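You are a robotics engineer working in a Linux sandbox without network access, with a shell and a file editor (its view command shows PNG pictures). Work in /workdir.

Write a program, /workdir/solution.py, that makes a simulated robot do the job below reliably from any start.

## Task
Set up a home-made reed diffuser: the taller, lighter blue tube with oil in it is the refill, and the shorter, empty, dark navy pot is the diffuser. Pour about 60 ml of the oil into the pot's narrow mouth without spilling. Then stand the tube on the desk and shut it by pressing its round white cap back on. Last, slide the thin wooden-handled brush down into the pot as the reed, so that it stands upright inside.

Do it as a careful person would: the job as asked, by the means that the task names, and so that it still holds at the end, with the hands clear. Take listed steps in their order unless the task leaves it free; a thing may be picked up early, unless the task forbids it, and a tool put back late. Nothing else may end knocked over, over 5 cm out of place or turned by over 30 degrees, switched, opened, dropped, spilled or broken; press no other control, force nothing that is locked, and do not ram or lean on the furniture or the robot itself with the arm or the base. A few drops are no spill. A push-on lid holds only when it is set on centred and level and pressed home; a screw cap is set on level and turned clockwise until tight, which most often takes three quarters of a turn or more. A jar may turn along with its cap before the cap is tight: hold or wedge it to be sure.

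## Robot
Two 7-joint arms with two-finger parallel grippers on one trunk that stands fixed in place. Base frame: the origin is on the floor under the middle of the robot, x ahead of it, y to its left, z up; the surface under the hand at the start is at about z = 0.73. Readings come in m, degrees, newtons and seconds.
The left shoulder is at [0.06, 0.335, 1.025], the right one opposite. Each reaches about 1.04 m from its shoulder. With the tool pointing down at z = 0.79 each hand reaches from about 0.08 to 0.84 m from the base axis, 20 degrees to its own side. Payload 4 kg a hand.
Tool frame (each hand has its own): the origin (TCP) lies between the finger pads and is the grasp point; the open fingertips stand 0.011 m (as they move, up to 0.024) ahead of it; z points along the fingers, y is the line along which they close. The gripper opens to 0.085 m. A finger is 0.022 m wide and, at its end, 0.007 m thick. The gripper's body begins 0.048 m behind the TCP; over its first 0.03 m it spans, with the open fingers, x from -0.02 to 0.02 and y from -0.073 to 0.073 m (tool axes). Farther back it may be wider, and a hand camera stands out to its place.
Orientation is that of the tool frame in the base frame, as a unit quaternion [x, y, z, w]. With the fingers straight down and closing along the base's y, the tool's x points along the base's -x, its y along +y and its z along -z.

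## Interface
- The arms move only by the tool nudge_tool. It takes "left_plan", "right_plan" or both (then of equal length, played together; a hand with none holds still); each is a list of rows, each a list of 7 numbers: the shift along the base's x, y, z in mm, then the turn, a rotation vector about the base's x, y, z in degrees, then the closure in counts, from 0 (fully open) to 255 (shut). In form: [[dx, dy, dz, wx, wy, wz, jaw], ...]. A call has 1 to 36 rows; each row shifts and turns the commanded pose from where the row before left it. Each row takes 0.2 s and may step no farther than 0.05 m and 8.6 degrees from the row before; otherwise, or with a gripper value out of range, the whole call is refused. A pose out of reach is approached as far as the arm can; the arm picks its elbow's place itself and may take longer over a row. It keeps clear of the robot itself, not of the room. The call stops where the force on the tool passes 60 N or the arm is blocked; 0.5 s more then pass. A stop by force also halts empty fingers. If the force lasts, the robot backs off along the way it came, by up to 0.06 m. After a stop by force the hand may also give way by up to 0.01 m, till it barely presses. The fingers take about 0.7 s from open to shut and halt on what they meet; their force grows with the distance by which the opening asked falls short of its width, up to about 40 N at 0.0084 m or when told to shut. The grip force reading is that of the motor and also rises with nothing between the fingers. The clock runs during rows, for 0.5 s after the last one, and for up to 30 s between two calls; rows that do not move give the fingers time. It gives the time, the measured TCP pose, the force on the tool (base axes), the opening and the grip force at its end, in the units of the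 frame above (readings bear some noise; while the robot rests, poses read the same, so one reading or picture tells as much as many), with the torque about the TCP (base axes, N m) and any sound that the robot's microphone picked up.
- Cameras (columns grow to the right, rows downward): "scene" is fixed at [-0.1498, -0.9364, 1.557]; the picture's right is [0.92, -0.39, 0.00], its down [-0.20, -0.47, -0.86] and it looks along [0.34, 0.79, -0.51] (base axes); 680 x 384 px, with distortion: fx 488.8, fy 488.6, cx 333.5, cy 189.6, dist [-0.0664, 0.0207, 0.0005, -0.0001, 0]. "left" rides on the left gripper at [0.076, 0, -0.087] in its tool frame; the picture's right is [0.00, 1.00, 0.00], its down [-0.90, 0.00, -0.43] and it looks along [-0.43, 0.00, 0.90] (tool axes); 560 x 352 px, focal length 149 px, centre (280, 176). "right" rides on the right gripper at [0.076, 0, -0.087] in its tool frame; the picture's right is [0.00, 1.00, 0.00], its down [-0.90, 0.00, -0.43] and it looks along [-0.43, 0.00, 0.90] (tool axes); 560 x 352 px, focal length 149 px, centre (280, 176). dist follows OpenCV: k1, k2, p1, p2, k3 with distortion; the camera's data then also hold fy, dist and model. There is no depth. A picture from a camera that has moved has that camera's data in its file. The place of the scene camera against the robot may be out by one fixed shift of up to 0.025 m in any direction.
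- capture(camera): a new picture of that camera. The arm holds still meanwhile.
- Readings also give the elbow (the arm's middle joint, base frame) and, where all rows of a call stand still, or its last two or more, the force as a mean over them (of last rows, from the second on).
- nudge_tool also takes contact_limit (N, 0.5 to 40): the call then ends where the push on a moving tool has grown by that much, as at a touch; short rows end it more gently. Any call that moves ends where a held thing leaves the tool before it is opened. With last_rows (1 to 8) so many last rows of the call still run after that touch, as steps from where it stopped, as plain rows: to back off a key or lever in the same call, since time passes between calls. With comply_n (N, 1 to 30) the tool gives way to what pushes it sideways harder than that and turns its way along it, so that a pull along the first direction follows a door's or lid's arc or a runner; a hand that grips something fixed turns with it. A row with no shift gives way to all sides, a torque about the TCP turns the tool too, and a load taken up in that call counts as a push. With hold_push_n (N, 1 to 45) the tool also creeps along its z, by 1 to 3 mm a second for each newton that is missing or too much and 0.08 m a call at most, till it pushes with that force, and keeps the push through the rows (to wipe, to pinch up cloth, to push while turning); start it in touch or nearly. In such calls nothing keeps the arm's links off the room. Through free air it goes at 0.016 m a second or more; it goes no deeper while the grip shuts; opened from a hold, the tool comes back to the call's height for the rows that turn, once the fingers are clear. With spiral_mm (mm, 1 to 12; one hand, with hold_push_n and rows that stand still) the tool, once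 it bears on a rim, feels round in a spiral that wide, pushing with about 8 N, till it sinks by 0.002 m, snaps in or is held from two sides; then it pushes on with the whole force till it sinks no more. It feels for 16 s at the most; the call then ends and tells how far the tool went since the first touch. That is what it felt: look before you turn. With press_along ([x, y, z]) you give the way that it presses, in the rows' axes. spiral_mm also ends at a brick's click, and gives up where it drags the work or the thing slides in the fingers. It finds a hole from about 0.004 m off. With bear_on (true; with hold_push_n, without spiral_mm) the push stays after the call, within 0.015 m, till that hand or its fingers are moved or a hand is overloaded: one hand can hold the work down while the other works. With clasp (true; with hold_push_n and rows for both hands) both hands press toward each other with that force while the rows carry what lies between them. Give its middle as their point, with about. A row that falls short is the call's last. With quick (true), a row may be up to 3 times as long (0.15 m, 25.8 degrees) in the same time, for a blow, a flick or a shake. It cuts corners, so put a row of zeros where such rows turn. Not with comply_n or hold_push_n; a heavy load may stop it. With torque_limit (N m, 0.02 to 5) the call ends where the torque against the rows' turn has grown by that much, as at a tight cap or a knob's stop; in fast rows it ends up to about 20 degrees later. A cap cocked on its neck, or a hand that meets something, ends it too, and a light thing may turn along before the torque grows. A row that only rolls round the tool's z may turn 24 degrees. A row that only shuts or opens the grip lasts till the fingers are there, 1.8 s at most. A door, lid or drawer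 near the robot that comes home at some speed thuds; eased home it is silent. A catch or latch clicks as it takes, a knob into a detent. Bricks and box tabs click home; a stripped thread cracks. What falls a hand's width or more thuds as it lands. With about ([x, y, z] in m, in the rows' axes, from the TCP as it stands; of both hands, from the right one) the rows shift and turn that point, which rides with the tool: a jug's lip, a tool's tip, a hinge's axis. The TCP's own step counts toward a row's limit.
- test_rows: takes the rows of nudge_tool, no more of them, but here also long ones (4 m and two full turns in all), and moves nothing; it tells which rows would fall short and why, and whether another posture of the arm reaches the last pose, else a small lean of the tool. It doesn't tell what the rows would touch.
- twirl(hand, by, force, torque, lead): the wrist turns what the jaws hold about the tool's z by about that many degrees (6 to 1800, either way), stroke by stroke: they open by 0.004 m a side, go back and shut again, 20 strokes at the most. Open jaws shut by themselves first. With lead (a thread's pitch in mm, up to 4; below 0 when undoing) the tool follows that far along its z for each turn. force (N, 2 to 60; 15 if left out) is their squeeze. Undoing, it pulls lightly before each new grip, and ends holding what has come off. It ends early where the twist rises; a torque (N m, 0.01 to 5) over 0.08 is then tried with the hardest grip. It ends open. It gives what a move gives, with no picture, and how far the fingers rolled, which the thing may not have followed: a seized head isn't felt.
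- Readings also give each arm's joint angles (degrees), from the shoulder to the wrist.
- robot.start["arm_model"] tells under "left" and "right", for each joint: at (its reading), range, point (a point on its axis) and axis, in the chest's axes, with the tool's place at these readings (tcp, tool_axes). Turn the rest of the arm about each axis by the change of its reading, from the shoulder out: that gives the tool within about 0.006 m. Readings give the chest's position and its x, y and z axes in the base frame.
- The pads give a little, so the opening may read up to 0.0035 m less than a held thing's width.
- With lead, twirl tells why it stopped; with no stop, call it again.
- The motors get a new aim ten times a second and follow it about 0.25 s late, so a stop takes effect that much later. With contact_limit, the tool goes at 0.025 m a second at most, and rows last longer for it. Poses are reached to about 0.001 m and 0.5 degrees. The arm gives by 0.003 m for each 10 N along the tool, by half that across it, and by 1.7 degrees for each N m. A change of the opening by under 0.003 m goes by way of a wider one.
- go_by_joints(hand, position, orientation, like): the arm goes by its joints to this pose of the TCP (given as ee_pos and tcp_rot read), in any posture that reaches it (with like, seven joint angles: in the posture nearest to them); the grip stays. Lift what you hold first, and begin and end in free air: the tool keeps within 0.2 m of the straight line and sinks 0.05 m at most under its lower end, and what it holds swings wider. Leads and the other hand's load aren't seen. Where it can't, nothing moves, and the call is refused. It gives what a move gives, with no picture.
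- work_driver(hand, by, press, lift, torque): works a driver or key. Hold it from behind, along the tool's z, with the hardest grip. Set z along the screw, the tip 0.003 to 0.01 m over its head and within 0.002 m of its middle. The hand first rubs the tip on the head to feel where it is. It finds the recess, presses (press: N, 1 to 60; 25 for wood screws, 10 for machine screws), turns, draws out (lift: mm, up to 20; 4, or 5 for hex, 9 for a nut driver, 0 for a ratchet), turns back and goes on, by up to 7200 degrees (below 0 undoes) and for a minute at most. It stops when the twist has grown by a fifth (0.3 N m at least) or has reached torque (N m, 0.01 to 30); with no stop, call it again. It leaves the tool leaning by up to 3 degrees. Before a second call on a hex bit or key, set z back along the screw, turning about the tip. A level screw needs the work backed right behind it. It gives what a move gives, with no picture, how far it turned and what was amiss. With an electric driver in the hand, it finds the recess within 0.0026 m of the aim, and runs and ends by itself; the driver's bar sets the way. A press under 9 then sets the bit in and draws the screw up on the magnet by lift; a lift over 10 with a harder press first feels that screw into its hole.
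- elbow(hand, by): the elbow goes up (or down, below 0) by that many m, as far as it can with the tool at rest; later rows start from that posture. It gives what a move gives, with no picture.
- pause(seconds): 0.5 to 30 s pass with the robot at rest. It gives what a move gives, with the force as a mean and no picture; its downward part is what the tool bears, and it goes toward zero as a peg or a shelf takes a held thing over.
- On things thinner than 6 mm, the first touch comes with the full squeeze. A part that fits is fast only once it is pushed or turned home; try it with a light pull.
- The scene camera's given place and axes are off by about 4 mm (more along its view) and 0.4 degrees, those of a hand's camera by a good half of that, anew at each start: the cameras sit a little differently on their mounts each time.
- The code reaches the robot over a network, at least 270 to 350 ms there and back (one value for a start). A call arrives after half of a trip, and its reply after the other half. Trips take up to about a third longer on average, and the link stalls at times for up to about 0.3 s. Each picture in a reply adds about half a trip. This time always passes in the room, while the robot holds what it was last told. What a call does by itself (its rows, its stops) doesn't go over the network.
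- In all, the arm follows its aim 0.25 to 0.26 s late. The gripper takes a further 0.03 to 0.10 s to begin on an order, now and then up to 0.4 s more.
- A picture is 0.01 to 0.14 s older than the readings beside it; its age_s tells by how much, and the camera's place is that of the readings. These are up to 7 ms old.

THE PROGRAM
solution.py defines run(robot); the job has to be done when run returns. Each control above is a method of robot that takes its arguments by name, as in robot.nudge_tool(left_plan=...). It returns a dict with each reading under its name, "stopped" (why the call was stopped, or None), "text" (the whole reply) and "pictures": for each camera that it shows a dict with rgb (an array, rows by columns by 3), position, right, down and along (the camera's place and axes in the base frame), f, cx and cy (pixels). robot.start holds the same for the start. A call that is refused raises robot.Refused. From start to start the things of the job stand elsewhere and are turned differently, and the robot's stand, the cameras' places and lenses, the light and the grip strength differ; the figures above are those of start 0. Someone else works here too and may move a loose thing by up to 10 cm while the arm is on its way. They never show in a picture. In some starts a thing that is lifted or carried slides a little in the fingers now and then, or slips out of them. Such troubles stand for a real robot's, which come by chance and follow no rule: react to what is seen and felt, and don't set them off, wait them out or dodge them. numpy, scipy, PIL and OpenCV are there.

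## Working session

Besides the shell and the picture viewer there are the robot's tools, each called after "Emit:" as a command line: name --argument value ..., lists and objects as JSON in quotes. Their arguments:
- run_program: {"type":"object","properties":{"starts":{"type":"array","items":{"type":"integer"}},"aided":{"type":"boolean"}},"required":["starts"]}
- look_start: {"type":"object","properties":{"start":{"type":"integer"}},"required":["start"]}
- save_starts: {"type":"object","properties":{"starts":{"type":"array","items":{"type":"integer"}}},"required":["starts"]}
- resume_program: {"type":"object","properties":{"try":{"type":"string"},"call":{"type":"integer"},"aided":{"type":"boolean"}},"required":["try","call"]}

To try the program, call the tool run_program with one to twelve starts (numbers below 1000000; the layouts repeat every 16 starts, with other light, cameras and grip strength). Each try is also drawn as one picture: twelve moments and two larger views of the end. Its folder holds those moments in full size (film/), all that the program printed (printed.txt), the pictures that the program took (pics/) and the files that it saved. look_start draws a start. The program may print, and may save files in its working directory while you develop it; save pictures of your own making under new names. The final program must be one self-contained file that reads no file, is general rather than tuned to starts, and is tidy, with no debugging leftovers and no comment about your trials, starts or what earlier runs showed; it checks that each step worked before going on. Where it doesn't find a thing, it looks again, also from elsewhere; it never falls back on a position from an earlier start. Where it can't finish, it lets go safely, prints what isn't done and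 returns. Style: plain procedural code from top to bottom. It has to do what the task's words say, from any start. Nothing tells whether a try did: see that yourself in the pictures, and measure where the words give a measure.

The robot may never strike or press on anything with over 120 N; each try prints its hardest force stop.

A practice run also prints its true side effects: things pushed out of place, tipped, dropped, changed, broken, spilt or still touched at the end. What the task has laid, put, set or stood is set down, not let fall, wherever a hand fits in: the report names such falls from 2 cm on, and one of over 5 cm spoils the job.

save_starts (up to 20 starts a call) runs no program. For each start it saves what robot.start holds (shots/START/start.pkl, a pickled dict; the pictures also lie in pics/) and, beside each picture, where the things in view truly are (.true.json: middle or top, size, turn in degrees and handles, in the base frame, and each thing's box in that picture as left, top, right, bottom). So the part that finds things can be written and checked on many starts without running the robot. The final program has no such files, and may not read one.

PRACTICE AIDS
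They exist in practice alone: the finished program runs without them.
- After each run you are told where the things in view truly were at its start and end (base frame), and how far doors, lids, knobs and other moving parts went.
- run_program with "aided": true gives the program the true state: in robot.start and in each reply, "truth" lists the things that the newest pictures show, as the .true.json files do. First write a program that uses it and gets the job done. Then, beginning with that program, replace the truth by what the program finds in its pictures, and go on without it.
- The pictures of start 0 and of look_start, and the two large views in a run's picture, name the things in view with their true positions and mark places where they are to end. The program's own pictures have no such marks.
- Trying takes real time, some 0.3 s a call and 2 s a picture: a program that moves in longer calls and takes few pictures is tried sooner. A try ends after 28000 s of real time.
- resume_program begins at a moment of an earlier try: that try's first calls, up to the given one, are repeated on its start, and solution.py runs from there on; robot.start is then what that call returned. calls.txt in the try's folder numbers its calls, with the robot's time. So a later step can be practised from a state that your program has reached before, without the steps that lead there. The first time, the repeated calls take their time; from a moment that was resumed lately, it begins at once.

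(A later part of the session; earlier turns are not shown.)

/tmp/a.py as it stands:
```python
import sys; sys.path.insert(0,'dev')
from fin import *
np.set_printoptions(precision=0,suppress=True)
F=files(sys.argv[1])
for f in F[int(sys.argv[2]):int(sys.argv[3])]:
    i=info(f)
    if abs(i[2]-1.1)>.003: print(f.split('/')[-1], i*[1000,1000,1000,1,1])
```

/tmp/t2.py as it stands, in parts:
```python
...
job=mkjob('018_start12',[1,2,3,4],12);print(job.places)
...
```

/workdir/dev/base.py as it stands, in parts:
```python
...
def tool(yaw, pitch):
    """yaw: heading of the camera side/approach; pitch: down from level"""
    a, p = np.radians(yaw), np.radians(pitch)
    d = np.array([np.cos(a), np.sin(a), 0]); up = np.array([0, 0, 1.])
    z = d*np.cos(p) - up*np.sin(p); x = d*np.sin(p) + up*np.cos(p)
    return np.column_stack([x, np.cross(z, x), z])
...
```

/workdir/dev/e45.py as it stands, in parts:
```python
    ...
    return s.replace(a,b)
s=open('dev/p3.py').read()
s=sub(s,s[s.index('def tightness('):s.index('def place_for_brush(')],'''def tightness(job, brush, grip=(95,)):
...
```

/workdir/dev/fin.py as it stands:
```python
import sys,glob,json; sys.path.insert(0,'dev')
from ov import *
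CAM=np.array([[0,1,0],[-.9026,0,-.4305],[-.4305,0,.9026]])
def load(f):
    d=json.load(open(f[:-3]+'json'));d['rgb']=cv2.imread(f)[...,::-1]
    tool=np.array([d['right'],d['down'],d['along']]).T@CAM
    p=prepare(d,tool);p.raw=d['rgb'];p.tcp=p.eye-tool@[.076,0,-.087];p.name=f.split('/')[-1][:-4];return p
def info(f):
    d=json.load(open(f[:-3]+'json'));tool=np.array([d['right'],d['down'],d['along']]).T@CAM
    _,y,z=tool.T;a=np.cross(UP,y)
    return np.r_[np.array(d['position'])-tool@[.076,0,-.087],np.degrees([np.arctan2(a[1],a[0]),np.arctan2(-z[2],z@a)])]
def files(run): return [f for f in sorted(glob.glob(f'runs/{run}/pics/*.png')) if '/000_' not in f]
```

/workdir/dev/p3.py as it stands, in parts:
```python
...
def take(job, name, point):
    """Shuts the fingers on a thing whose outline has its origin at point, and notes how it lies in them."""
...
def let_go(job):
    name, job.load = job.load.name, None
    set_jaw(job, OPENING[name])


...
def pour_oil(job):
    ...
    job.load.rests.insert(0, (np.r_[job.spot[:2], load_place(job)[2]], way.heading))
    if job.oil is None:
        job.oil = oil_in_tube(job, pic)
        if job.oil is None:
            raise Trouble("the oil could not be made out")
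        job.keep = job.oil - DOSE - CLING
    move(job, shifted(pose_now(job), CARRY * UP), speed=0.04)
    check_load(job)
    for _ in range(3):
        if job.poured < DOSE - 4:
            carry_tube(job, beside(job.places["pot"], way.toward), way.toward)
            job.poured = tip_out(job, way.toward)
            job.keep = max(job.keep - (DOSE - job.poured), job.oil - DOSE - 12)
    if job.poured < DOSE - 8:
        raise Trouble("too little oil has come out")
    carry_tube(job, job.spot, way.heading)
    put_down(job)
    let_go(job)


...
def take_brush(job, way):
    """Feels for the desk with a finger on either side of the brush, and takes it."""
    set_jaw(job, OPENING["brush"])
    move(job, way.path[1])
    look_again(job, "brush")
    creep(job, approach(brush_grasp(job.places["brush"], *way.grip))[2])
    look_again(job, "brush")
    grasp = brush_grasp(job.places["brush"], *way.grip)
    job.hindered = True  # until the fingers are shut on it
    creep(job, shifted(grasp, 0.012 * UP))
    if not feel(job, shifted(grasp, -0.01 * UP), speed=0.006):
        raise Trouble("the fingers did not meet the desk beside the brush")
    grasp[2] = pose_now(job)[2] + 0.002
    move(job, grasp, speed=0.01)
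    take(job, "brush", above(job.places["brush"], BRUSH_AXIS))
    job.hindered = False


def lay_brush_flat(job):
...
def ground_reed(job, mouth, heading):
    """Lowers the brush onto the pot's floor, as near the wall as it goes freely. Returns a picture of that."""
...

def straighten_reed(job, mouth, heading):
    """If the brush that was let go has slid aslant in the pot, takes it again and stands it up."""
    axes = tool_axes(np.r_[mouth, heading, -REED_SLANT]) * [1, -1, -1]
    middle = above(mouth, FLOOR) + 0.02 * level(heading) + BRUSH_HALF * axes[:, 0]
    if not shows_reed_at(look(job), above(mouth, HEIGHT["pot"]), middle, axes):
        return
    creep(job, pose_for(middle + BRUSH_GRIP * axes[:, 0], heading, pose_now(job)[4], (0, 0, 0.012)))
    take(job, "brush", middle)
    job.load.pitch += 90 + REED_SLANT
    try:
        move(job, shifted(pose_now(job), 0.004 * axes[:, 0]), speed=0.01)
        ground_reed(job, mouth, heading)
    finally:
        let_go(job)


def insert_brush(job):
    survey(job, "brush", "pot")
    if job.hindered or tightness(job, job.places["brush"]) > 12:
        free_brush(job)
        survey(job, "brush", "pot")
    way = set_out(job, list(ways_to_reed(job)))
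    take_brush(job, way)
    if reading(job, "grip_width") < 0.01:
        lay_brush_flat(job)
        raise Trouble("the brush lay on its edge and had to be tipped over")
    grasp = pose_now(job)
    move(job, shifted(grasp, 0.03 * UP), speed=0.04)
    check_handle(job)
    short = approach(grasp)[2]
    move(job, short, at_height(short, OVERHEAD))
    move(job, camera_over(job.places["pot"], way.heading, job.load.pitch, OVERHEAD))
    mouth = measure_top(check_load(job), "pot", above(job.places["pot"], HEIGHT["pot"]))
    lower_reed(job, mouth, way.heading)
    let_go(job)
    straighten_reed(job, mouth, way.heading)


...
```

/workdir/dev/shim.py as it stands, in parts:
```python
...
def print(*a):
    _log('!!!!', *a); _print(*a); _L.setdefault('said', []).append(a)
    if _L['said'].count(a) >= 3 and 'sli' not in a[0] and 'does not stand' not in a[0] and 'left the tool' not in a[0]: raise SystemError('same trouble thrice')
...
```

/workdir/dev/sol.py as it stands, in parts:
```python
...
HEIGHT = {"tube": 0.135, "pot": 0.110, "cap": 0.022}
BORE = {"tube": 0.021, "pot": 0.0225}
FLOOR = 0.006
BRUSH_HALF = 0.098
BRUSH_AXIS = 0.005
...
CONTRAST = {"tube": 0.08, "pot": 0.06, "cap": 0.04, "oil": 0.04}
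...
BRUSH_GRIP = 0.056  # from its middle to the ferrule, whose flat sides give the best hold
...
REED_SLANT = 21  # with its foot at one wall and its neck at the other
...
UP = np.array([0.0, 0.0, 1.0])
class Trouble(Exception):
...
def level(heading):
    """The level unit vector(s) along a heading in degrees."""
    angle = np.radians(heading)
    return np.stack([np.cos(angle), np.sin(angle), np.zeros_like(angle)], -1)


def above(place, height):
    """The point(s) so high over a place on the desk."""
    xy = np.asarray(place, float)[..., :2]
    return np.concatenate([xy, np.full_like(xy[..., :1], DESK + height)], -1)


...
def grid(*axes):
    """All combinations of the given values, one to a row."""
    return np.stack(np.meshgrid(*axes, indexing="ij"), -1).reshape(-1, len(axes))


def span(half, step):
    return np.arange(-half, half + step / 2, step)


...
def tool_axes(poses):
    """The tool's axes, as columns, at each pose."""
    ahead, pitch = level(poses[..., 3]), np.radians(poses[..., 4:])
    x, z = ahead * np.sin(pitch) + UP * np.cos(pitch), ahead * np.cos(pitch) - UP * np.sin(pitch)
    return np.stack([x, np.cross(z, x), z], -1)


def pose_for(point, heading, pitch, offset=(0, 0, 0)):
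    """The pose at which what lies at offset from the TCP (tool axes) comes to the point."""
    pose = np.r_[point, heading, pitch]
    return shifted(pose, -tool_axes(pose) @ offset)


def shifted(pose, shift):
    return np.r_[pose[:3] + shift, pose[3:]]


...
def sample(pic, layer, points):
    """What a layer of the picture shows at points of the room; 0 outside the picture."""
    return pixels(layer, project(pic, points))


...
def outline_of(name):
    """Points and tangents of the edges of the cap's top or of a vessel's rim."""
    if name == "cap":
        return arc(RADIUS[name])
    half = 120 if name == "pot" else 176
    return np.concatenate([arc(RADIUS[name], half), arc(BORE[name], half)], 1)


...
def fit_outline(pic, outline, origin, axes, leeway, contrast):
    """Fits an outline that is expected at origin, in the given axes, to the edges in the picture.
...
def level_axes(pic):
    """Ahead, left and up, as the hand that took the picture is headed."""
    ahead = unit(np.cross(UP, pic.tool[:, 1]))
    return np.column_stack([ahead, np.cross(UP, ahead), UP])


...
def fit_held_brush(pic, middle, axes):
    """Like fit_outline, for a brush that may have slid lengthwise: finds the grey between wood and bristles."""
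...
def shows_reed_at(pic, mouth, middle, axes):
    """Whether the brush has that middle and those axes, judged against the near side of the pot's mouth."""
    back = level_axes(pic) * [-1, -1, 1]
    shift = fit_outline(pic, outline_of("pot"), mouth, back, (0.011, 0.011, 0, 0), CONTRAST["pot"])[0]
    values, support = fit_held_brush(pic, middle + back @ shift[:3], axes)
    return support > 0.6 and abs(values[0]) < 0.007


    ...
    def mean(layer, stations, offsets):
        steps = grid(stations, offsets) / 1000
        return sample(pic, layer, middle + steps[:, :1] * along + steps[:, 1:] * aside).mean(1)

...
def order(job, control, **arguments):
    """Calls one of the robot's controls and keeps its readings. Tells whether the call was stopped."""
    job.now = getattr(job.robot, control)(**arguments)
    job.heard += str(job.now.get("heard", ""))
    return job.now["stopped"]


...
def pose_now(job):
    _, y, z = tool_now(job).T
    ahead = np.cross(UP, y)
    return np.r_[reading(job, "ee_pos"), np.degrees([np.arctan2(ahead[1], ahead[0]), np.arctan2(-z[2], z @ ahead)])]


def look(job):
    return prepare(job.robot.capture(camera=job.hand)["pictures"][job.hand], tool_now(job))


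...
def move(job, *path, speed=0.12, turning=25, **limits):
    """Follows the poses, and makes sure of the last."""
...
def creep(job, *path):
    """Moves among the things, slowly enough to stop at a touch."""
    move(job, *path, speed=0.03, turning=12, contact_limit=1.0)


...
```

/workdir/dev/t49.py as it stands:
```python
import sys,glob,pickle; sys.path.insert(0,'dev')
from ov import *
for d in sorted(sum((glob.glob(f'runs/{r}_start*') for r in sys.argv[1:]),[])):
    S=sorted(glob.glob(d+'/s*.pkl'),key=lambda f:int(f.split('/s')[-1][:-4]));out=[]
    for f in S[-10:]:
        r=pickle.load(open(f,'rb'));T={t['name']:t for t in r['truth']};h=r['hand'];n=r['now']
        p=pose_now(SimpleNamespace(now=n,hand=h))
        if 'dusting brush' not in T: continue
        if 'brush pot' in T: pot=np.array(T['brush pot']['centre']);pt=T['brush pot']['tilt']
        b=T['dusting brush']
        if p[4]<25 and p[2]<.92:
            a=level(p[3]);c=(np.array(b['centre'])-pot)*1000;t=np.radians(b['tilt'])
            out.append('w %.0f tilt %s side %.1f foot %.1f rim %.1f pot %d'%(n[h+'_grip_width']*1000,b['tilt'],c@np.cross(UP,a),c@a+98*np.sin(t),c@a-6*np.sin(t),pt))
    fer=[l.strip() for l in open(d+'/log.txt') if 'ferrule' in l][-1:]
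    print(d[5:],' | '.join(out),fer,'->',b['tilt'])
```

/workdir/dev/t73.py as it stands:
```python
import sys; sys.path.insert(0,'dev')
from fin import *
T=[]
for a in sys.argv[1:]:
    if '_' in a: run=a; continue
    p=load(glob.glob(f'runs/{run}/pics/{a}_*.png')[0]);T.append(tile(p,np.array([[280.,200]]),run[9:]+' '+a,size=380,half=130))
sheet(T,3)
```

View /workdir/dev/v.png

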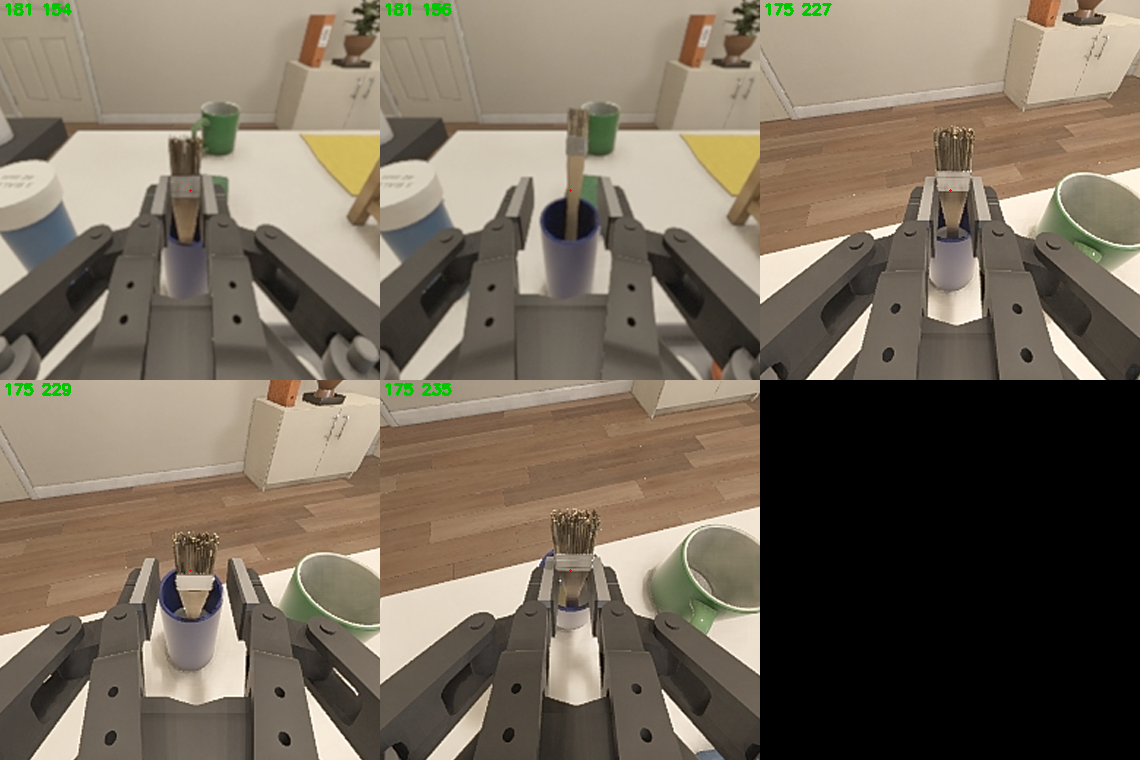

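```bash
cd /workdir && python dev/t49.py 043 050 051 052 053 054 055 057 058 059 060 061 062 066 067 2>&1 | cut -c1-330
```

```text
043_start45 w 18 tilt 4 side 0.1 foot -4.6 rim -11.8 pot 0 ['ferrule 0.0 sup 1.35'] -> 10
043_start51 w 18 tilt 3 side 2.5 foot -12.5 rim -17.9 pot 0 ['ferrule 0.0 sup 1.59'] -> 5
043_start63 w 18 tilt 4 side 0.2 foot -7.7 rim -15.0 pot 0 ['ferrule -1.0 sup 1.62'] -> 7
043_start69 w 18 tilt 5 side -2.0 foot -4.5 rim -13.5 pot 0 ['ferrule -0.5 sup 1.36'] -> 8
043_start70 w 18 tilt 5 side 1.0 foot -1.3 rim -10.3 pot 0 ['ferrule 0.0 sup 1.83'] -> 13
043_start71 w 18 tilt 4 side 0.4 foot -6.5 rim -13.8 pot 0 ['ferrule 0.0 sup 1.49'] -> 8
043_start76 w 18 tilt 4 side -1.2 foot -5.3 rim -12.5 pot 0 ['ferrule 0.0 sup 2.00'] -> 9
043_start84 w 18 tilt 4 side -0.0 foot -6.2 rim -13.4 pot 0 ['ferrule 1.5 sup 1.73'] -> 8
050_start122 w 18 tilt 7 side 2.0 foot 3.9 rim -8.7 pot 0 | w 40 tilt 21 side 1.0 foot 20.1 rim -17.2 pot 0 | w 40 tilt 21 side 1.0 foot 20.1 rim -17.2 pot 0 [] -> 21
051_start119 w 18 tilt 5 side -1.6 foot -1.2 rim -10.2 pot 0 | w 39 tilt 21 side -2.3 foot 20.1 rim -17.2 pot 0 | w 39 tilt 21 side -2.2 foot 20.1 rim -17.2 pot 0 [] -> 21
052_start122 w 18 tilt 7 side 2.0 foot 3.9 rim -8.7 pot 0 | w 40 tilt 21 side 1.0 foot 20.1 rim -17.2 pot 0 | w 40 tilt 21 side 1.0 foot 20.1 rim -17.2 pot 0 | w 40 tilt 21 side 1.0 foot 20.1 rim -17.2 pot 0 ['ferrule 13.0 sup 0.99'] -> 21
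053_start119 w 18 tilt 5 side -1.6 foot -1.2 rim -10.2 pot 0 | w 39 tilt 21 side -2.2 foot 20.1 rim -17.2 pot 0 | w 39 tilt 21 side -2.2 foot 20.1 rim -17.2 pot 0 | w 18 tilt 2 side 1.6 foot -14.8 rim -18.4 pot 0 | w 39 tilt 3 side 1.1 foot -15.2 rim -20.7 pot 0 ['ferrule -3.0 sup 1.32'] -> 3
054_start102 w 18 tilt 3 side -1.2 foot -4.8 rim -10.2 pot 0 | w 39 tilt 10 side -1.6 foot -2.3 rim -20.4 pot 0 ['ferrule 2.0 sup 0.03'] -> 10
054_start116 w 18 tilt 4 side -0.7 foot -9.4 rim -16.7 pot 0 | w 39 tilt 6 side -1.4 foot -9.6 rim -20.4 pot 0 ['ferrule -5.0 sup 0.04'] -> 6
054_start119 w 18 tilt 5 side -1.9 foot -3.4 rim -12.4 pot 0 | w 39 tilt 12 side -1.3 foot 2.4 rim -19.2 pot 0 ['ferrule 20.0 sup 0.30'] -> 12
054_start122 w 18 tilt 5 side 1.9 foot -3.5 rim -12.5 pot 0 | w 40 tilt 12 side 0.9 foot 1.4 rim -20.3 pot 0 ['ferrule 20.0 sup 1.25'] -> 12
054_start45 w 18 tilt 5 side -1.4 foot -4.5 rim -13.6 pot 0 | w 39 tilt 9 side -1.0 foot -4.1 rim -20.3 pot 0 ['ferrule -12.0 sup 0.04'] -> 9
054_start51 w 18 tilt 4 side 1.7 foot -10.3 rim -17.5 pot 0 | w 39 tilt 5 side 1.6 foot -10.8 rim -19.9 pot 0 ['ferrule -17.5 sup 0.31'] -> 5
054_start69 w 18 tilt 5 side -3.0 foot -5.5 rim -14.5 pot 0 | w 39 tilt 8 side -3.0 foot -5.4 rim -19.8 pot 0 ['ferrule -11.0 sup 0.04'] -> 8
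054_start70 w 18 tilt 3 side 1.3 foot -9.1 rim -14.6 pot 0 | w 39 tilt 7 side 0.7 foot -7.3 rim -20.0 pot 0 ['ferrule -20.0 sup 0.03'] -> 7
054_start84 w 18 tilt 5 side 2.2 foot -9.1 rim -18.2 pot 0 | w 39 tilt 6 side 2.1 foot -8.8 rim -19.7 pot 0 ['ferrule -9.0 sup 0.09'] -> 6
054_start92 w 18 tilt 4 side -0.7 foot -7.5 rim -14.7 pot 0 | w 39 tilt 7 side -0.1 foot -7.7 rim -20.4 pot 0 ['ferrule -11.5 sup 0.01'] -> 7
055_start122 w 18 tilt 7 side 2.0 foot 3.9 rim -8.7 pot 0 | w 40 tilt 21 side 1.0 foot 20.1 rim -17.2 pot 0 | w 40 tilt 21 side 1.0 foot 20.1 rim -17.2 pot 0 ['ferrule -1.0 sup 1.10'] -> 8
057_start129  ['ferrule -20.0 sup 0.14'] -> 8
058_start129  ['ferrule -11.5 sup 0.17'] -> 19
059_start129 w 8 tilt 3 side 2.9 foot -10.4 rim -15.9 pot 0 | w 39 tilt 4 side 2.1 foot -10.8 rim -18.1 pot 0 ['ferrule -4.0 sup 0.05'] -> 4
060_start129 w 8 tilt 4 side 1.6 foot -12.9 rim -20.2 pot 2 | w 40 tilt 19 side 2.7 foot 44.7 rim 10.8 pot 0 ['ferrule 20.0 sup 0.41'] -> 19
061_start122 w 18 tilt 7 side 2.0 foot 3.9 rim -8.7 pot 0 | w 40 tilt 21 side 1.0 foot 20.1 rim -17.2 pot 0 | w 40 tilt 21 side 1.0 foot 20.1 rim -17.2 pot 0 | w 18 tilt 3 side -1.0 foot -12.9 rim -18.3 pot 0 | w 18 tilt 3 side -1.0 foot -12.9 rim -18.3 pot 0 ['ferrule 6.5 sup 1.24'] -> 5
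062_start129 w 18 tilt 4 side 1.4 foot -7.3 rim -14.6 pot 0 | w 39 tilt 7 side 1.4 foot -7.9 rim -20.5 pot 0 ['ferrule 5.5 sup 0.04'] -> 7
066_start164 w 18 tilt 4 side -4.9 foot -6.6 rim -13.9 pot 0 | w 39 tilt 9 side -4.2 foot -3.1 rim -19.3 pot 0 ['ferrule 20.0 sup 0.30'] -> 9
067_start164 w 18 tilt 5 side -5.6 foot -4.2 rim -13.3 pot 0 | w 39 tilt 9 side -4.3 foot -3.0 rim -19.3 pot 0 ['ferrule -3.0 sup 0.58'] -> 9
```

```bash
cd /workdir && cat > dev/t74.py <<'E'
import sys; sys.path.insert(0,'dev')
from fin import *
import pickle
out=[]
for r in ('054','055','056','057','059','062','063','064','065','066','067','068'):
  for d in sorted(glob.glob(f'runs/{r}_start*')):
    F=files(d[5:]);I=[info(f) for f in F]
    for k in range(1,len(F)):
        if np.abs(I[k]-I[k-1])[:3].max()<.002 and I[k][4]<40 and .87<I[k][2]<.915 and k>len(F)-14:
            p=load(F[k]);g=above(p.tcp+p.tool[:,2]*.021+.021*level(I[k][3]),HEIGHT['pot'])
            back=level_axes(p)*[-1,-1,1]
            s,sup=fit_outline(p,outline_of('pot'),g,back,(.011,.011,0,0),CONTRAST['pot'])
            out.append((d[5:],F[k],g+back@s[:3],I[k]))
pickle.dump(out,open('dev/released.pkl','wb'));print(len(out))
E
python dev/t74.py
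cat > dev/t75.py <<'E'
import sys; sys.path.insert(0,'dev')
from fin import *
import pickle
for run,f,mouth,pose in pickle.load(open('dev/released.pkl','rb')):
    p=load(f);o=[]
    for side in (1,-1):
        axes=tool_axes(np.r_[mouth,pose[3],-side*21])*[1,-1,-1]
        middle=above(mouth,FLOOR)+side*.02*level(pose[3])+BRUSH_HALF*axes[:,0]
        fits=[(*fit_held_brush(p,middle+y*axes[:,1],axes),y) for y in (-.0075,0,.0075)]
        v,s,y=max(fits,key=lambda t:t[1]);o.append('%6.1f %.2f y%4.1f (mid %5.1f %.2f)'%(v[0]*1000,s,y*1000,fits[1][0][0]*1000,fits[1][1])+(' <<<' if s>.6 and abs(v[0])<.007 else '    '))
    print(run[:3],run[9:],p.name[:3],' | '.join(o))
E
python dev/t75.py
```

```text
75
054 102 155    2.5 0.23 y 7.5 (mid   2.0 0.03)     |   11.5 0.26 y-7.5 (mid  11.5 0.13)    
054 116 212    0.0 0.33 y 7.5 (mid   6.5 0.06)     |   -4.0 1.46 y 7.5 (mid  -6.5 0.77) <<<
054 119 155   17.5 1.09 y 7.5 (mid  20.0 0.31)     |   -3.0 1.82 y 0.0 (mid  -3.0 1.82) <<<
054 122 198   20.0 1.53 y-7.5 (mid  20.0 1.22)     |    7.0 3.16 y 7.5 (mid   6.0 2.79)    
054 45 225   20.0 0.79 y-7.5 (mid -13.0 0.04)     |  -18.0 0.40 y-7.5 (mid -16.0 -0.08)    
054 51 204   17.5 0.90 y-7.5 (mid -17.5 0.32)     |   -5.0 0.15 y-7.5 (mid -13.0 0.13)    
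054 69 159    6.5 0.87 y 7.5 (mid -11.0 0.05) <<< |   -5.5 0.71 y-7.5 (mid   1.0 0.31) <<<
054 70 157    4.0 0.44 y 7.5 (mid -20.0 0.03)     |   18.5 0.38 y-7.5 (mid  20.0 0.16)    
054 84 171    6.5 0.82 y-7.5 (mid  -9.0 0.09) <<< |   -4.5 0.23 y 7.5 (mid  -2.5 0.22)    
054 92 192   18.0 0.57 y 7.5 (mid -11.5 0.01)     |    6.5 0.67 y-7.5 (mid  10.5 0.17) <<<
055 122 159  -20.0 0.73 y 0.0 (mid -20.0 0.73)     |   15.5 2.75 y 7.5 (mid  15.0 2.53)    
055 122 161   17.5 2.09 y-7.5 (mid  -1.0 1.14)     |  -17.5 1.02 y 0.0 (mid -17.5 1.02)    
055 122 162   17.0 2.10 y-7.5 (mid  -1.0 1.10)     |  -16.5 1.11 y 7.5 (mid -16.5 1.10)    
055 122 169    4.5 0.18 y 0.0 (mid   4.5 0.18)     |    4.5 0.95 y 0.0 (mid   4.5 0.95) <<<
056 125 164  -20.0 0.77 y-7.5 (mid   0.5 0.05)     |  -13.0 0.14 y 7.5 (mid -18.0 0.02)    
056 126 240   17.0 0.39 y-7.5 (mid -11.5 -0.02)     |    4.0 1.49 y-7.5 (mid   5.0 1.47) <<<
056 127 204   17.5 1.12 y-7.5 (mid   6.5 0.07)     |   20.0 -0.08 y 0.0 (mid  20.0 -0.08)    
056 128 171  -20.0 0.37 y-7.5 (mid -13.5 0.08)     |  -14.5 0.52 y 0.0 (mid -14.5 0.52)    
056 130 160  -17.0 0.66 y 7.5 (mid  -3.5 0.03)     |   20.0 0.17 y 0.0 (mid  20.0 0.17)    
056 131 167   19.5 0.47 y 7.5 (mid -11.0 0.09)     |   11.0 1.62 y 7.5 (mid  10.5 1.56)    
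056 132 171   20.0 0.65 y-7.5 (mid   4.5 0.22)     |   -2.5 0.71 y-7.5 (mid  -3.5 0.34) <<<
056 133 156   20.0 0.74 y 7.5 (mid -19.5 0.02)     |    8.0 0.82 y 7.5 (mid   9.0 0.77)    
056 134 155    6.0 0.51 y-7.5 (mid  -7.0 0.01)     |   20.0 0.20 y-7.5 (mid  20.0 0.11)    
056 135 155   16.0 0.63 y-7.5 (mid -20.0 0.21)     |    6.5 1.76 y 7.5 (mid   4.0 1.13) <<<
056 136 155    8.0 0.69 y 7.5 (mid  -9.0 0.01)     |   14.0 2.48 y 7.5 (mid  12.5 2.05)    
059 129 278   20.0 0.40 y 7.5 (mid  -4.0 0.05)     |  -11.5 1.44 y-7.5 (mid   4.5 0.32)    
062 129 354    6.0 0.41 y-7.5 (mid   5.5 0.03)     |    0.5 1.54 y 0.0 (mid   0.5 1.54) <<<
063 137 154   18.0 1.00 y 7.5 (mid   7.5 0.07)     |    3.5 0.40 y-7.5 (mid   5.0 0.29)    
063 138 159   16.0 0.77 y 7.5 (mid  -2.5 0.09)     |   -2.5 0.97 y-7.5 (mid  -1.0 0.12) <<<
063 139 158   16.0 0.54 y 7.5 (mid  -2.0 0.02)     |    1.5 1.63 y 7.5 (mid   9.5 0.88) <<<
063 140 202  -18.0 0.29 y 7.5 (mid  -6.5 0.02)     |    5.5 0.54 y-7.5 (mid  11.0 0.20)    
063 142 163    1.0 0.30 y-7.5 (mid -11.0 0.00)     |   -0.5 0.78 y 7.5 (mid   1.5 0.68) <<<
063 143 169   -7.0 0.53 y-7.5 (mid  -6.0 0.02)     |  -14.0 0.16 y-7.5 (mid -10.0 0.08)    
063 144 176    2.0 0.32 y 7.5 (mid  -1.0 0.08)     |  -13.0 0.12 y-7.5 (mid -12.5 0.06)    
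063 145 178   17.5 0.08 y 7.5 (mid  -6.5 -0.08)     |    7.0 1.45 y-7.5 (mid   5.0 0.85)    
063 146 195   11.5 0.67 y-7.5 (mid  20.0 0.37)     |   -5.5 2.34 y 7.5 (mid  -9.5 2.24) <<<
063 147 225   20.0 0.63 y-7.5 (mid  -4.5 0.02)     |   13.5 0.51 y-7.5 (mid  16.0 0.18)    
063 148 172    1.5 0.35 y 7.5 (mid -20.0 0.05)     |   -3.5 0.64 y 0.0 (mid  -3.5 0.64) <<<
064 141 164   14.5 0.44 y-7.5 (mid  -5.5 0.03)     |  -12.0 0.33 y 0.0 (mid -12.0 0.33)    
064 149 158  -20.0 0.44 y-7.5 (mid  -1.0 0.05)     |    8.5 0.84 y 0.0 (mid   8.5 0.84)    
064 150 155   20.0 0.65 y-7.5 (mid -11.0 0.05)     |   18.5 0.37 y-7.5 (mid  20.0 0.18)    
064 151 156    4.0 0.48 y 7.5 (mid  -3.5 0.08)     |   -6.5 0.33 y-7.5 (mid  -6.5 -0.03)    
064 152 179   20.0 0.82 y 7.5 (mid  -1.0 0.03)     |    6.0 1.59 y-7.5 (mid   7.0 1.29) <<<
064 153 154   14.0 0.82 y-7.5 (mid  -3.5 0.01)     |   16.5 0.21 y-7.5 (mid  15.5 0.02)    
064 154 197   16.5 1.98 y-7.5 (mid -20.0 0.00)     |    9.5 2.49 y 0.0 (mid   9.5 2.49)    
064 155 159   20.0 0.60 y-7.5 (mid  -7.0 0.02)     |    4.0 0.84 y 7.5 (mid  12.0 0.55) <<<
064 156 197   20.0 0.55 y-7.5 (mid  -7.5 0.03)     |    1.5 1.37 y-7.5 (mid  -3.5 0.70) <<<
064 157 162    9.5 0.39 y-7.5 (mid  -8.0 0.07)     |  -12.5 0.27 y 0.0 (mid -12.5 0.27)    
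064 158 201   16.0 1.05 y 7.5 (mid  -8.0 -0.00)     |   -1.5 0.61 y 7.5 (mid   1.5 0.30) <<<
064 159 172   18.5 0.87 y 7.5 (mid  -3.0 -0.00)     |  -11.0 0.38 y 0.0 (mid -11.0 0.38)    
065 160 171  -10.0 0.41 y-7.5 (mid   3.0 0.01)     |  -19.5 0.35 y-7.5 (mid -20.0 0.26)    
065 161 170   20.0 0.30 y 7.5 (mid -12.5 0.02)     |    2.0 1.25 y 7.5 (mid   2.5 0.98) <<<
065 162 158    9.0 1.03 y-7.5 (mid -10.0 0.09)     |  -10.5 0.20 y-7.5 (mid  20.0 -0.04)    
065 163 161   -6.0 1.08 y 0.0 (mid  -6.0 1.08) <<< |  -10.0 0.56 y-7.5 (mid -19.5 0.11)    
065 165 156    9.5 1.08 y-7.5 (mid  -5.0 0.02)     |    6.5 0.52 y 0.0 (mid   6.5 0.52)    
065 166 156   17.0 0.91 y-7.5 (mid  -2.0 0.06)     |   18.5 0.43 y-7.5 (mid  20.0 0.34)    
065 167 187   18.5 0.78 y-7.5 (mid  -6.5 0.07)     |    7.5 1.97 y 7.5 (mid   7.5 1.88)    
065 168 306   11.5 1.28 y 7.5 (mid -18.0 0.01)     |   14.0 0.40 y-7.5 (mid  17.5 0.07)    
065 169 156   20.0 0.42 y 7.5 (mid   7.0 0.02)     |   11.5 0.94 y 0.0 (mid  11.5 0.94)    
065 170 157    2.0 1.07 y-7.5 (mid -11.0 0.03) <<< |   13.5 2.32 y 7.5 (mid  14.0 2.10)    
065 171 266   20.0 0.43 y-7.5 (mid  20.0 0.01)     |  -13.5 0.04 y 7.5 (mid -14.5 0.04)    
066 164 270   18.0 0.64 y 7.5 (mid  20.0 0.44)     |   -8.0 1.42 y 0.0 (mid  -8.0 1.42)    
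067 164 592  -20.0 0.57 y 0.0 (mid -20.0 0.57)     |  -20.0 0.54 y-7.5 (mid -11.5 0.32)    
068 164 199  -13.5 0.72 y 7.5 (mid   3.0 0.19)     |  -10.0 0.66 y 0.0 (mid -10.0 0.66)    
068 172 296  -16.5 0.23 y 7.5 (mid  -4.0 0.05)     |   13.0 1.01 y-7.5 (mid  15.5 0.65)    
068 173 173   20.0 0.46 y-7.5 (mid -18.0 0.05)     |  -10.0 0.46 y 0.0 (mid -10.0 0.46)    
068 174 170   20.0 0.52 y 7.5 (mid  -6.5 0.04)     |    6.5 1.77 y 7.5 (mid   7.0 1.75) <<<
068 175 229    5.0 0.54 y 0.0 (mid   5.0 0.54)     |  -13.5 0.39 y 0.0 (mid -13.5 0.39)    
068 176 171   20.0 0.43 y-7.5 (mid   7.0 0.05)     |  -11.5 0.30 y 0.0 (mid -11.5 0.30)    
068 177 173   18.0 0.64 y 7.5 (mid -17.0 0.01)     |    6.5 1.34 y 7.5 (mid  -0.5 1.22) <<<
068 178 159    7.5 0.96 y-7.5 (mid  -8.0 0.05)     |   -3.0 0.41 y 7.5 (mid  -3.5 0.11)    
068 179 200  -20.0 0.49 y-7.5 (mid  -5.0 0.05)     |   -7.0 1.13 y-7.5 (mid  -6.5 0.20) <<<
068 180 280    7.5 0.68 y-7.5 (mid -19.0 0.03)     |   -4.0 0.37 y 0.0 (mid  -4.0 0.37)    
068 181 156   16.0 1.11 y-7.5 (mid  18.0 0.91)     |   -1.5 1.36 y-7.5 (mid  -0.5 1.14) <<<
068 182 261  -12.0 0.55 y 7.5 (mid -10.5 0.01)     |   16.5 0.20 y-7.5 (mid  20.0 -0.04)    
```

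```bash
cd /workdir && for s in 102 116 119 122 45 51; do echo == $s; grep -n "DROOP" runs/054_start$s/log.txt | tail -1 | cut -d: -f1 | while read n; do sed -n "$((n+1)),$((n+9))p" runs/054_start$s/log.txt | grep " c[0-9]" | sed 's/q \[[^]]*\]//' | cut -c1-170; done; done; sed -n 119,130p runs/068_start181/calls.txt
```

```text
== 102
  c119 t312 nudge r [290.4  10.6 960.6 119.8  14.7] w17.8 F [0.3, 0.8, -0.5]   
  c120 t317 nudge r [298.3  -3.2 904.2 119.9  12.2] w17.8 F [0.7, -0.5, -0.2]   
  c121 t320 nudge r [298.2  -2.9 894.5 119.9  12. ] w17.8 F [-0.6, 0.3, 1.4]   STOP stopped in row 11 (right hand): the force on the tool changed by as much as was asked;
  c123 t322 nudge r [298.3  -2.9 894.5 119.9  12. ] w39.3 F [-0.11, 0.0, 0.01]   
  c125 t325 nudge r [325.3 -50.2 906.3 119.8  12.1] w39.3 F [0.2, 0.0, 0.6]   
== 116
  c170 t452 nudge r [343.1 280.1 953.7 135.   19. ] w17.9 F [-0.1, 0.1, 0.1]   
  c171 t456 nudge r [353.6 271.6 905.5 135.2  15.7] w17.9 F [0.9, 0.3, -0.4]   
  c172 t458 nudge r [353.7 270.5 900.  135.1  15.7] w17.9 F [-0.3, 0.6, 0.6]   STOP stopped in row 9 (right hand): the force on the tool changed by as much as was asked; 
  c174 t460 nudge r [353.6 270.5 900.  135.1  15.7] w39.0 F [-0.17, 0.08, -0.09]   
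  c176 t464 nudge r [391.  233.5 914.8 135.1  15.7] w39.0 F [0.1, 0.3, -0.8]   
== 119
  c121 t305 nudge r [489.8  68.3 961.1 104.6   9.9] w18.3 F [-0.6, -0.1, -0.1]   
  c122 t310 nudge r [492.5  55.6 907.2 105.2   7.3] w18.3 F [1.1, 0.1, 0.2]   
  c123 t313 nudge r [493.7  56.4 895.1 105.2   7.2] w18.3 F [1.0, 0.8, 0.5]   STOP stopped in row 13 (right hand): the force on the tool changed by as much as was asked; 
  c125 t315 nudge r [492.8  55.7 895.5 105.2   7.2] w39.1 F [0.25, 0.01, -0.06]   
  c127 t318 nudge r [507.2   3.1 901.1 105.2   7.2] w39.1 F [-0.3, 0.6, 1.0]   
== 122
  c157 t416 nudge r [316.2 164.8 959.8   0.3   4.9] w18.3 F [1.1, -1.2, 0.0]   
  c158 t420 nudge r [300.8 165.3 906.9  -0.2   2.3] w18.3 F [-1.3, 0.0, -0.6]   
  c159 t423 nudge r [301.3 165.2 899.3  -0.2   2.3] w18.3 F [0.3, -0.4, 0.5]   STOP stopped in row 10 (right hand): the force on the tool changed by as much as was asked;
  c161 t426 nudge r [301.3 165.2 899.3  -0.2   2.3] w39.8 F [-0.04, -0.01, 0.05]   
  c163 t429 nudge r [245.7 165.6 901.5  -0.1   2.3] w39.8 F [0.1, 0.6, 0.3]   
== 45
  c182 t480 nudge l [403.2 311.5 966.6  74.9  15.8] w18.2 F [-0.5, 0.0, -0.1]   
  c183 t485 nudge l [397.9 294.  904.9  75.1  13. ] w18.2 F [0.8, 0.1, -0.5]   
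  c184 t489 nudge l [400.3 296.3 888.6  75.2  13. ] w18.2 F [-0.5, 0.3, -0.1]   STOP stopped in row 15 (left hand): the force on the tool changed by as much as was asked;
  c186 t491 nudge l [400.3 296.2 888.6  75.1  13. ] w38.7 F [-0.17, -0.16, 0.2]   
  c188 t494 nudge l [385.6 244.5 900.9  75.1  13. ] w38.7 F [0.5, -0.3, 0.0]   
== 51
  c164 t428 nudge l [377.7 169.6 957.5  60.   14.9] w18.3 F [0.3, 0.0, -0.2]   
  c165 t433 nudge l [368.7 156.3 906.1  60.   12. ] w18.3 F [0.0, -0.5, -0.6]   
  c166 t435 nudge l [368.8 156.2 900.7  60.1  12. ] w18.3 F [-0.1, -0.3, -0.2]   STOP stopped in row 9 (left hand): the force on the tool changed by as much as was asked;
  c168 t438 nudge l [368.9 156.2 900.7  60.1  12. ] w39.4 F [-0.05, -0.11, 0.09]   
  c170 t441 nudge l [341.4 108.4 911.3  60.1  12. ] w39.4 F [0.4, -0.2, -0.5]   
119 315.4 s nudge_tool
120 315.7 s capture
121 319.6 s nudge_tool
122 323.4 s nudge_tool
123 326.7 s nudge_tool
124 327.1 s capture
125 329.1 s nudge_tool
126 329.5 s capture
127 332.1 s nudge_tool
128 335.6 s nudge_tool
129 337.5 s nudge_tool
130 343.8 s go_by_joints
```

```bash
cd /workdir && cat > dev/t76.py <<'E'
import sys; sys.path.insert(0,'dev')
from fin import *
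import pickle
def reed_line(mouth,headings,slants):
    rays,a=level(headings),np.radians(slants)[...,None]
    axis=np.cos(a)*UP+np.sin(a)*rays
    return above(mouth,HEIGHT['pot'])+.02*rays+(BRUSH_HALF-(HEIGHT['pot']-FLOOR)/np.cos(a))*axis,axis
for run,f,mouth,pose in pickle.load(open('dev/released.pkl','rb')):
    p=load(f)
    G=grid(np.arange(0,360,6),np.arange(1,23,1));mid,ax=reed_line(mouth,G[:,0]+pose[3],G[:,1])
    w=lambda a,b,L=p.warmth:sample(p,L,mid[:,None]+np.arange(a,b)[:,None]/1000*ax[:,None]).mean(1)
    m=(np.minimum(w(48,56),w(74,90))-w(57,73))/.1
    near=np.abs(G[:,0]-180)<=45
    o=[]
    for s in (near,~near):
        k=np.argmax(m-9*~s);o.append('dir %3d lean %2d %.2f'%(*G[k],m[k]))
    print(run[:3],run[9:],p.name[:3],' | '.join(o))
E
python dev/t76.py
```

```text
054 102 155 dir 174 lean 12 1.31 | dir 276 lean  8 0.25
054 116 212 dir 198 lean 11 1.45 | dir 228 lean 13 1.25
054 119 155 dir 180 lean 14 1.24 | dir  12 lean 22 1.61
054 122 198 dir 174 lean 14 1.48 | dir   0 lean  9 2.21
054 45 225 dir 198 lean 17 1.52 | dir 228 lean 15 0.76
054 51 204 dir 186 lean  8 1.67 | dir 228 lean 17 0.46
054 69 159 dir 192 lean 11 1.54 | dir 330 lean  1 0.72
054 70 157 dir 186 lean  8 1.53 | dir 246 lean  7 1.01
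054 84 171 dir 186 lean  7 1.62 | dir 120 lean 15 0.27
054 92 192 dir 186 lean 10 1.67 | dir 330 lean  9 0.87
055 122 159 dir 180 lean  1 1.62 | dir 252 lean  8 0.75
055 122 161 dir 162 lean 20 1.89 | dir 228 lean  1 0.70
055 122 162 dir 162 lean 21 1.97 | dir 228 lean  1 0.77
055 122 169 dir 156 lean  9 2.25 | dir 342 lean 10 0.87
056 125 164 dir 162 lean 22 2.60 | dir 126 lean 14 1.08
056 126 240 dir 186 lean  9 1.59 | dir  30 lean  6 1.93
056 127 204 dir 198 lean 19 1.62 | dir  96 lean 21 1.13
056 128 171 dir 186 lean  9 1.51 | dir 132 lean 13 0.88
056 130 160 dir 192 lean  6 1.74 | dir 126 lean  9 0.52
056 131 167 dir 186 lean  7 1.83 | dir 234 lean 12 1.13
056 132 171 dir 198 lean 20 2.88 | dir 234 lean 13 1.29
056 133 156 dir 174 lean 10 1.42 | dir 354 lean 12 0.58
056 134 155 dir 186 lean  7 1.78 | dir 234 lean  9 0.96
056 135 155 dir 186 lean  9 1.67 | dir  18 lean  5 1.45
056 136 155 dir 186 lean  7 1.68 | dir 342 lean  7 1.23
059 129 278 dir 168 lean 17 1.70 | dir  18 lean 18 0.76
062 129 354 dir 162 lean 18 1.78 | dir   0 lean 21 1.51
063 137 154 dir 186 lean  9 1.20 | dir 324 lean  2 0.58
063 138 159 dir 186 lean  9 1.55 | dir 336 lean 22 1.09
063 139 158 dir 186 lean 10 1.65 | dir  18 lean  8 1.63
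063 140 202 dir 180 lean  9 1.50 | dir 330 lean 10 0.92
063 142 163 dir 186 lean 12 1.51 | dir  42 lean  1 1.31
063 143 169 dir 162 lean 20 1.65 | dir 126 lean 13 1.12
063 144 176 dir 162 lean 13 2.45 | dir 246 lean  6 1.11
063 145 178 dir 156 lean 10 2.72 | dir 348 lean 15 0.71
063 146 195 dir 180 lean  8 1.59 | dir  42 lean  1 1.66
063 147 225 dir 186 lean  7 1.70 | dir 246 lean  8 0.53
063 148 172 dir 192 lean  7 1.87 | dir 228 lean  9 0.95
064 141 164 dir 168 lean 16 1.36 | dir 132 lean  7 0.68
064 149 158 dir 162 lean 20 1.68 | dir  12 lean 12 0.72
064 150 155 dir 186 lean  6 1.79 | dir 252 lean  5 0.42
064 151 156 dir 186 lean  6 1.75 | dir 252 lean  6 0.95
064 152 179 dir 186 lean 11 1.69 | dir 342 lean 11 1.07
064 153 154 dir 186 lean  7 1.59 | dir  30 lean 11 0.53
064 154 197 dir 198 lean 20 1.42 | dir   0 lean 10 1.64
064 155 159 dir 162 lean 21 2.34 | dir  18 lean  9 0.82
064 156 197 dir 186 lean  9 1.87 | dir 342 lean  7 1.33
064 157 162 dir 180 lean  8 1.66 | dir 228 lean 10 0.71
064 158 201 dir 162 lean 22 1.37 | dir  30 lean  1 0.59
064 159 172 dir 162 lean 18 2.90 | dir 132 lean 14 1.17
065 160 171 dir 186 lean 11 1.66 | dir 228 lean 12 1.03
065 161 170 dir 192 lean 15 1.33 | dir  24 lean 10 1.24
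065 162 158 dir 174 lean  8 1.66 | dir 120 lean  7 0.60
065 163 161 dir 216 lean  6 1.72 | dir 228 lean  6 0.84
065 165 156 dir 174 lean  9 1.52 | dir  24 lean 20 0.56
065 166 156 dir 186 lean  9 1.56 | dir 258 lean  7 0.55
065 167 187 dir 162 lean 18 2.09 | dir 354 lean 12 1.50
065 168 306 dir 180 lean  8 1.74 | dir 240 lean 11 0.38
065 169 156 dir 162 lean 17 1.84 | dir  12 lean 12 0.62
065 170 157 dir 186 lean  7 1.47 | dir 228 lean  2 0.94
065 171 266 dir 204 lean 13 1.82 | dir 252 lean  9 0.61
066 164 270 dir 204 lean 14 2.09 | dir 234 lean 13 1.45
067 164 592 dir 180 lean 11 1.70 | dir 234 lean 14 1.22
068 164 199 dir 198 lean 18 2.81 | dir 234 lean 15 1.28
068 172 296 dir 192 lean  7 1.86 | dir 240 lean 10 0.64
068 173 173 dir 186 lean 11 1.83 | dir 228 lean  9 1.17
068 174 170 dir 174 lean  7 1.59 | dir 342 lean 13 1.60
068 175 229 dir 162 lean 11 1.75 | dir 228 lean 12 1.31
068 176 171 dir 192 lean 18 1.90 | dir 132 lean 22 0.20
068 177 173 dir 186 lean  7 1.56 | dir   6 lean 20 1.20
068 178 159 dir 180 lean  7 1.69 | dir 114 lean 11 0.48
068 179 200 dir 198 lean 19 1.79 | dir 330 lean 20 0.94
068 180 280 dir 180 lean  7 1.73 | dir 228 lean 12 0.86
068 181 156 dir 174 lean 18 1.38 | dir 348 lean 22 1.33
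068 182 261 dir 162 lean 22 1.67 | dir 246 lean  2 0.51
```

```bash
cd /workdir && cat > dev/t77.py <<'E'
import sys; sys.path.insert(0,'dev')
from fin import *
import pickle
o=[]
for run,f,mouth,pose in pickle.load(open('dev/released.pkl','rb')):
    p=load(f)
    v=[sample(p,p.blue,mouth+BORE['pot']*level(pose[3]+span(45,5))-d*UP).mean() for d in (0.002,.008)]
    o.append((v[0],v[1],run[:3]+'_'+run[9:]+'_'+p.name[:3]))
print(' ; '.join('%.2f %.2f %s'%t for t in sorted(o)[::-1][:25]))
E
python dev/t77.py
```

```text
0.58 0.58 068_181_156 ; 0.57 0.56 059_129_278 ; 0.53 0.53 065_163_161 ; 0.26 0.27 067_164_592 ; 0.26 0.27 063_148_172 ; 0.25 0.27 056_132_171 ; 0.25 0.24 056_134_155 ; 0.24 0.22 054_84_171 ; 0.24 0.25 068_176_171 ; 0.23 0.21 063_147_225 ; 0.23 0.20 064_153_154 ; 0.23 0.22 068_180_280 ; 0.22 0.22 064_151_156 ; 0.22 0.22 056_131_167 ; 0.21 0.16 063_146_195 ; 0.21 0.20 068_178_159 ; 0.20 0.19 064_159_172 ; 0.20 0.19 056_130_160 ; 0.20 0.21 065_166_156 ; 0.20 0.19 054_51_204 ; 0.20 0.18 056_135_155 ; 0.20 0.20 056_125_164 ; 0.19 0.19 068_177_173 ; 0.19 0.20 065_162_158 ; 0.19 0.21 068_174_170
```

```bash
cd /workdir && python /tmp/a.py 065_start163 -10 300; python dev/t73.py 065_start163 159 161 059_start129 278
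```

```text
146_left.png [ 404. -158.  784.   89.  105.]
149_left.png [357. 128. 978.  60. 105.]
152_left.png [ 382.  173. 1064.   60.   15.]
154_left.png [ 382.  173. 1022.   60.   15.]
159_left.png [375. 158. 900.  60.  12.]
161_left.png [374. 159. 900.  60.  12.]
```

View /workdir/dev/v.png

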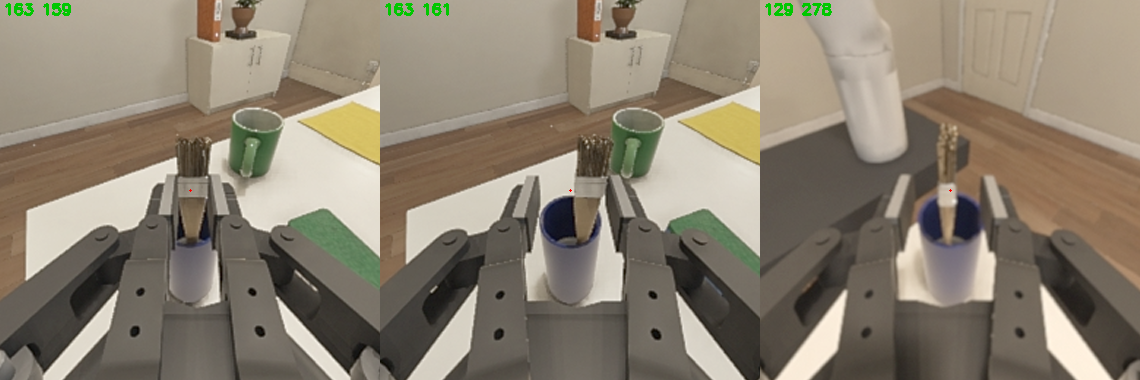

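```bash
cd /workdir && cp -r dev dev_bak068 2>/dev/null; cat > dev/e46.py <<'E'
s=open('dev/p3.py').read()
a=s.index('def straighten_reed');b=s.index('def insert_brush')
s=s[:a]+'''def straighten_reed(job, mouth, heading):
    """If the brush that was let go has slid aslant in the pot, takes it again and stands it up. Tells whether it had.

    It slants toward the hand if it hides the pot's far wall, and else away.
    """
    order(job, "pause", seconds=2)
    pic, mouth = look(job), above(mouth, HEIGHT["pot"])
    far_wall = mouth + BORE["pot"] * level(heading + span(45, 5)) - 0.008 * UP
    slant = REED_SLANT if sample(pic, pic.blue, far_wall).mean() < 0.42 else -REED_SLANT
    axes = tool_axes(np.r_[mouth, heading, -slant]) * [1, -1, -1]
    middle = above(mouth, FLOOR) + 0.02 * np.sign(slant) * level(heading) + BRUSH_HALF * axes[:, 0]
    if not shows_reed_at(pic, mouth, middle, axes):
        return False
    creep(job, pose_for(middle + BRUSH_GRIP * axes[:, 0], heading, 10 + max(-slant, 0), (0, 0, 0.012)))
    take(job, "brush", middle)
    job.load.pitch += 90 + slant - 2  # too much lean is safer than too little, with which it would topple
    try:
        move(job, shifted(pose_now(job), 0.004 * axes[:, 0]), speed=0.01)
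        ground_reed(job, mouth, heading)
    finally:
        let_go(job)
    return True


'''+s[b:]
s=s.replace('''    straighten_reed(job, mouth, way.heading)
''','''    for _ in range(3):
        if not straighten_reed(job, mouth, way.heading):
            break
''')
s=s.replace('''    job.hindered = True  # until the fingers are shut on it
''','''    job.hindered = True  # until the fingers are down beside it
''').replace('''    take(job, "brush", above(job.places["brush"], BRUSH_AXIS))
    job.hindered = False
''','''    job.hindered = False
    take(job, "brush", above(job.places["brush"], BRUSH_AXIS))
''')
open('dev/p3.py','w').write(s)
E
python dev/e46.py; grep -n "missed" runs/06[5-8]_start164/printed.txt | head; cat runs/065_start164/printed.txt | cut -c1-200; cat runs/067_start164/printed.txt | cut -c1-200
```

```text
While bringing the brush to the pot: the brush is not in the fingers.
While standing the brush in the pot: the brush does not stand in the pot.
While bringing the brush to the pot: the brush did not meet the pot's floor.
While getting clear: the brush did not get down to the desk.
While standing the brush in the pot: the brush does not stand in the pot.
While bringing the brush to the pot: the brush has slipped in the fingers.
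While standing the brush in the pot: the brush does not stand in the pot.
While bringing the brush to the pot: the brush has slipped in the fingers.
While standing the brush in the pot: the brush does not stand in the pot.
While bringing the brush to the pot: the brush did not meet the pot's floor.
While standing the brush in the pot: the brush does not stand in the pot.
While bringing the brush to the pot: the brush has slipped in the fingers.
While getting clear: a move was stopped in row 19 (left hand): the held thing left the tool; the commanded pose is now the measured one.
While standing the brush in the pot: the brush does not stand in the pot.
While bringing the brush to the pot: a move was stopped in row 7 (left hand): the force on the tool changed by as much as was asked; the commanded pose now lies on the row's line, as far along as the 
While standing the brush in the pot: the brush does not stand in the pot.
While bringing the brush to the pot: a move was stopped in row 7 (left hand): the force on the tool changed by as much as was asked; the commanded pose now lies on the row's line, as far along as the 
While standing the brush in the pot: the brush does not stand in the pot.
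While bringing the brush to the pot: a move was stopped in row 7 (left hand): the force on the tool changed by as much as was asked; the commanded pose now lies on the row's line, as far along as the 
While standing the brush in the pot: the brush does not stand in the pot.
While bringing the brush to the pot: a move was stopped in row 7 (left hand): the force on the tool changed by as much as was asked; the commanded pose now lies on the row's line, as far along as the 
While standing the brush in the pot: the brush does not stand in the pot.
While bringing the brush to the pot: a move was stopped in row 7 (left hand): the force on the tool changed by as much as was asked; the commanded pose now lies on the row's line, as far along as the 
While standing the brush in the pot: the brush does not stand in the pot.
While bringing the brush to the pot: a move was stopped in row 7 (left hand): the force on the tool changed by as much as was asked; the commanded pose now lies on the row's line, as far along as the 
While standing the brush in the pot: the brush does not stand in the pot.
Not done: standing the brush in the pot
While bringing the brush to the pot: the brush lay on its edge and had to be tipped over.
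While standing the brush in the pot: the brush does not stand in the pot.
```

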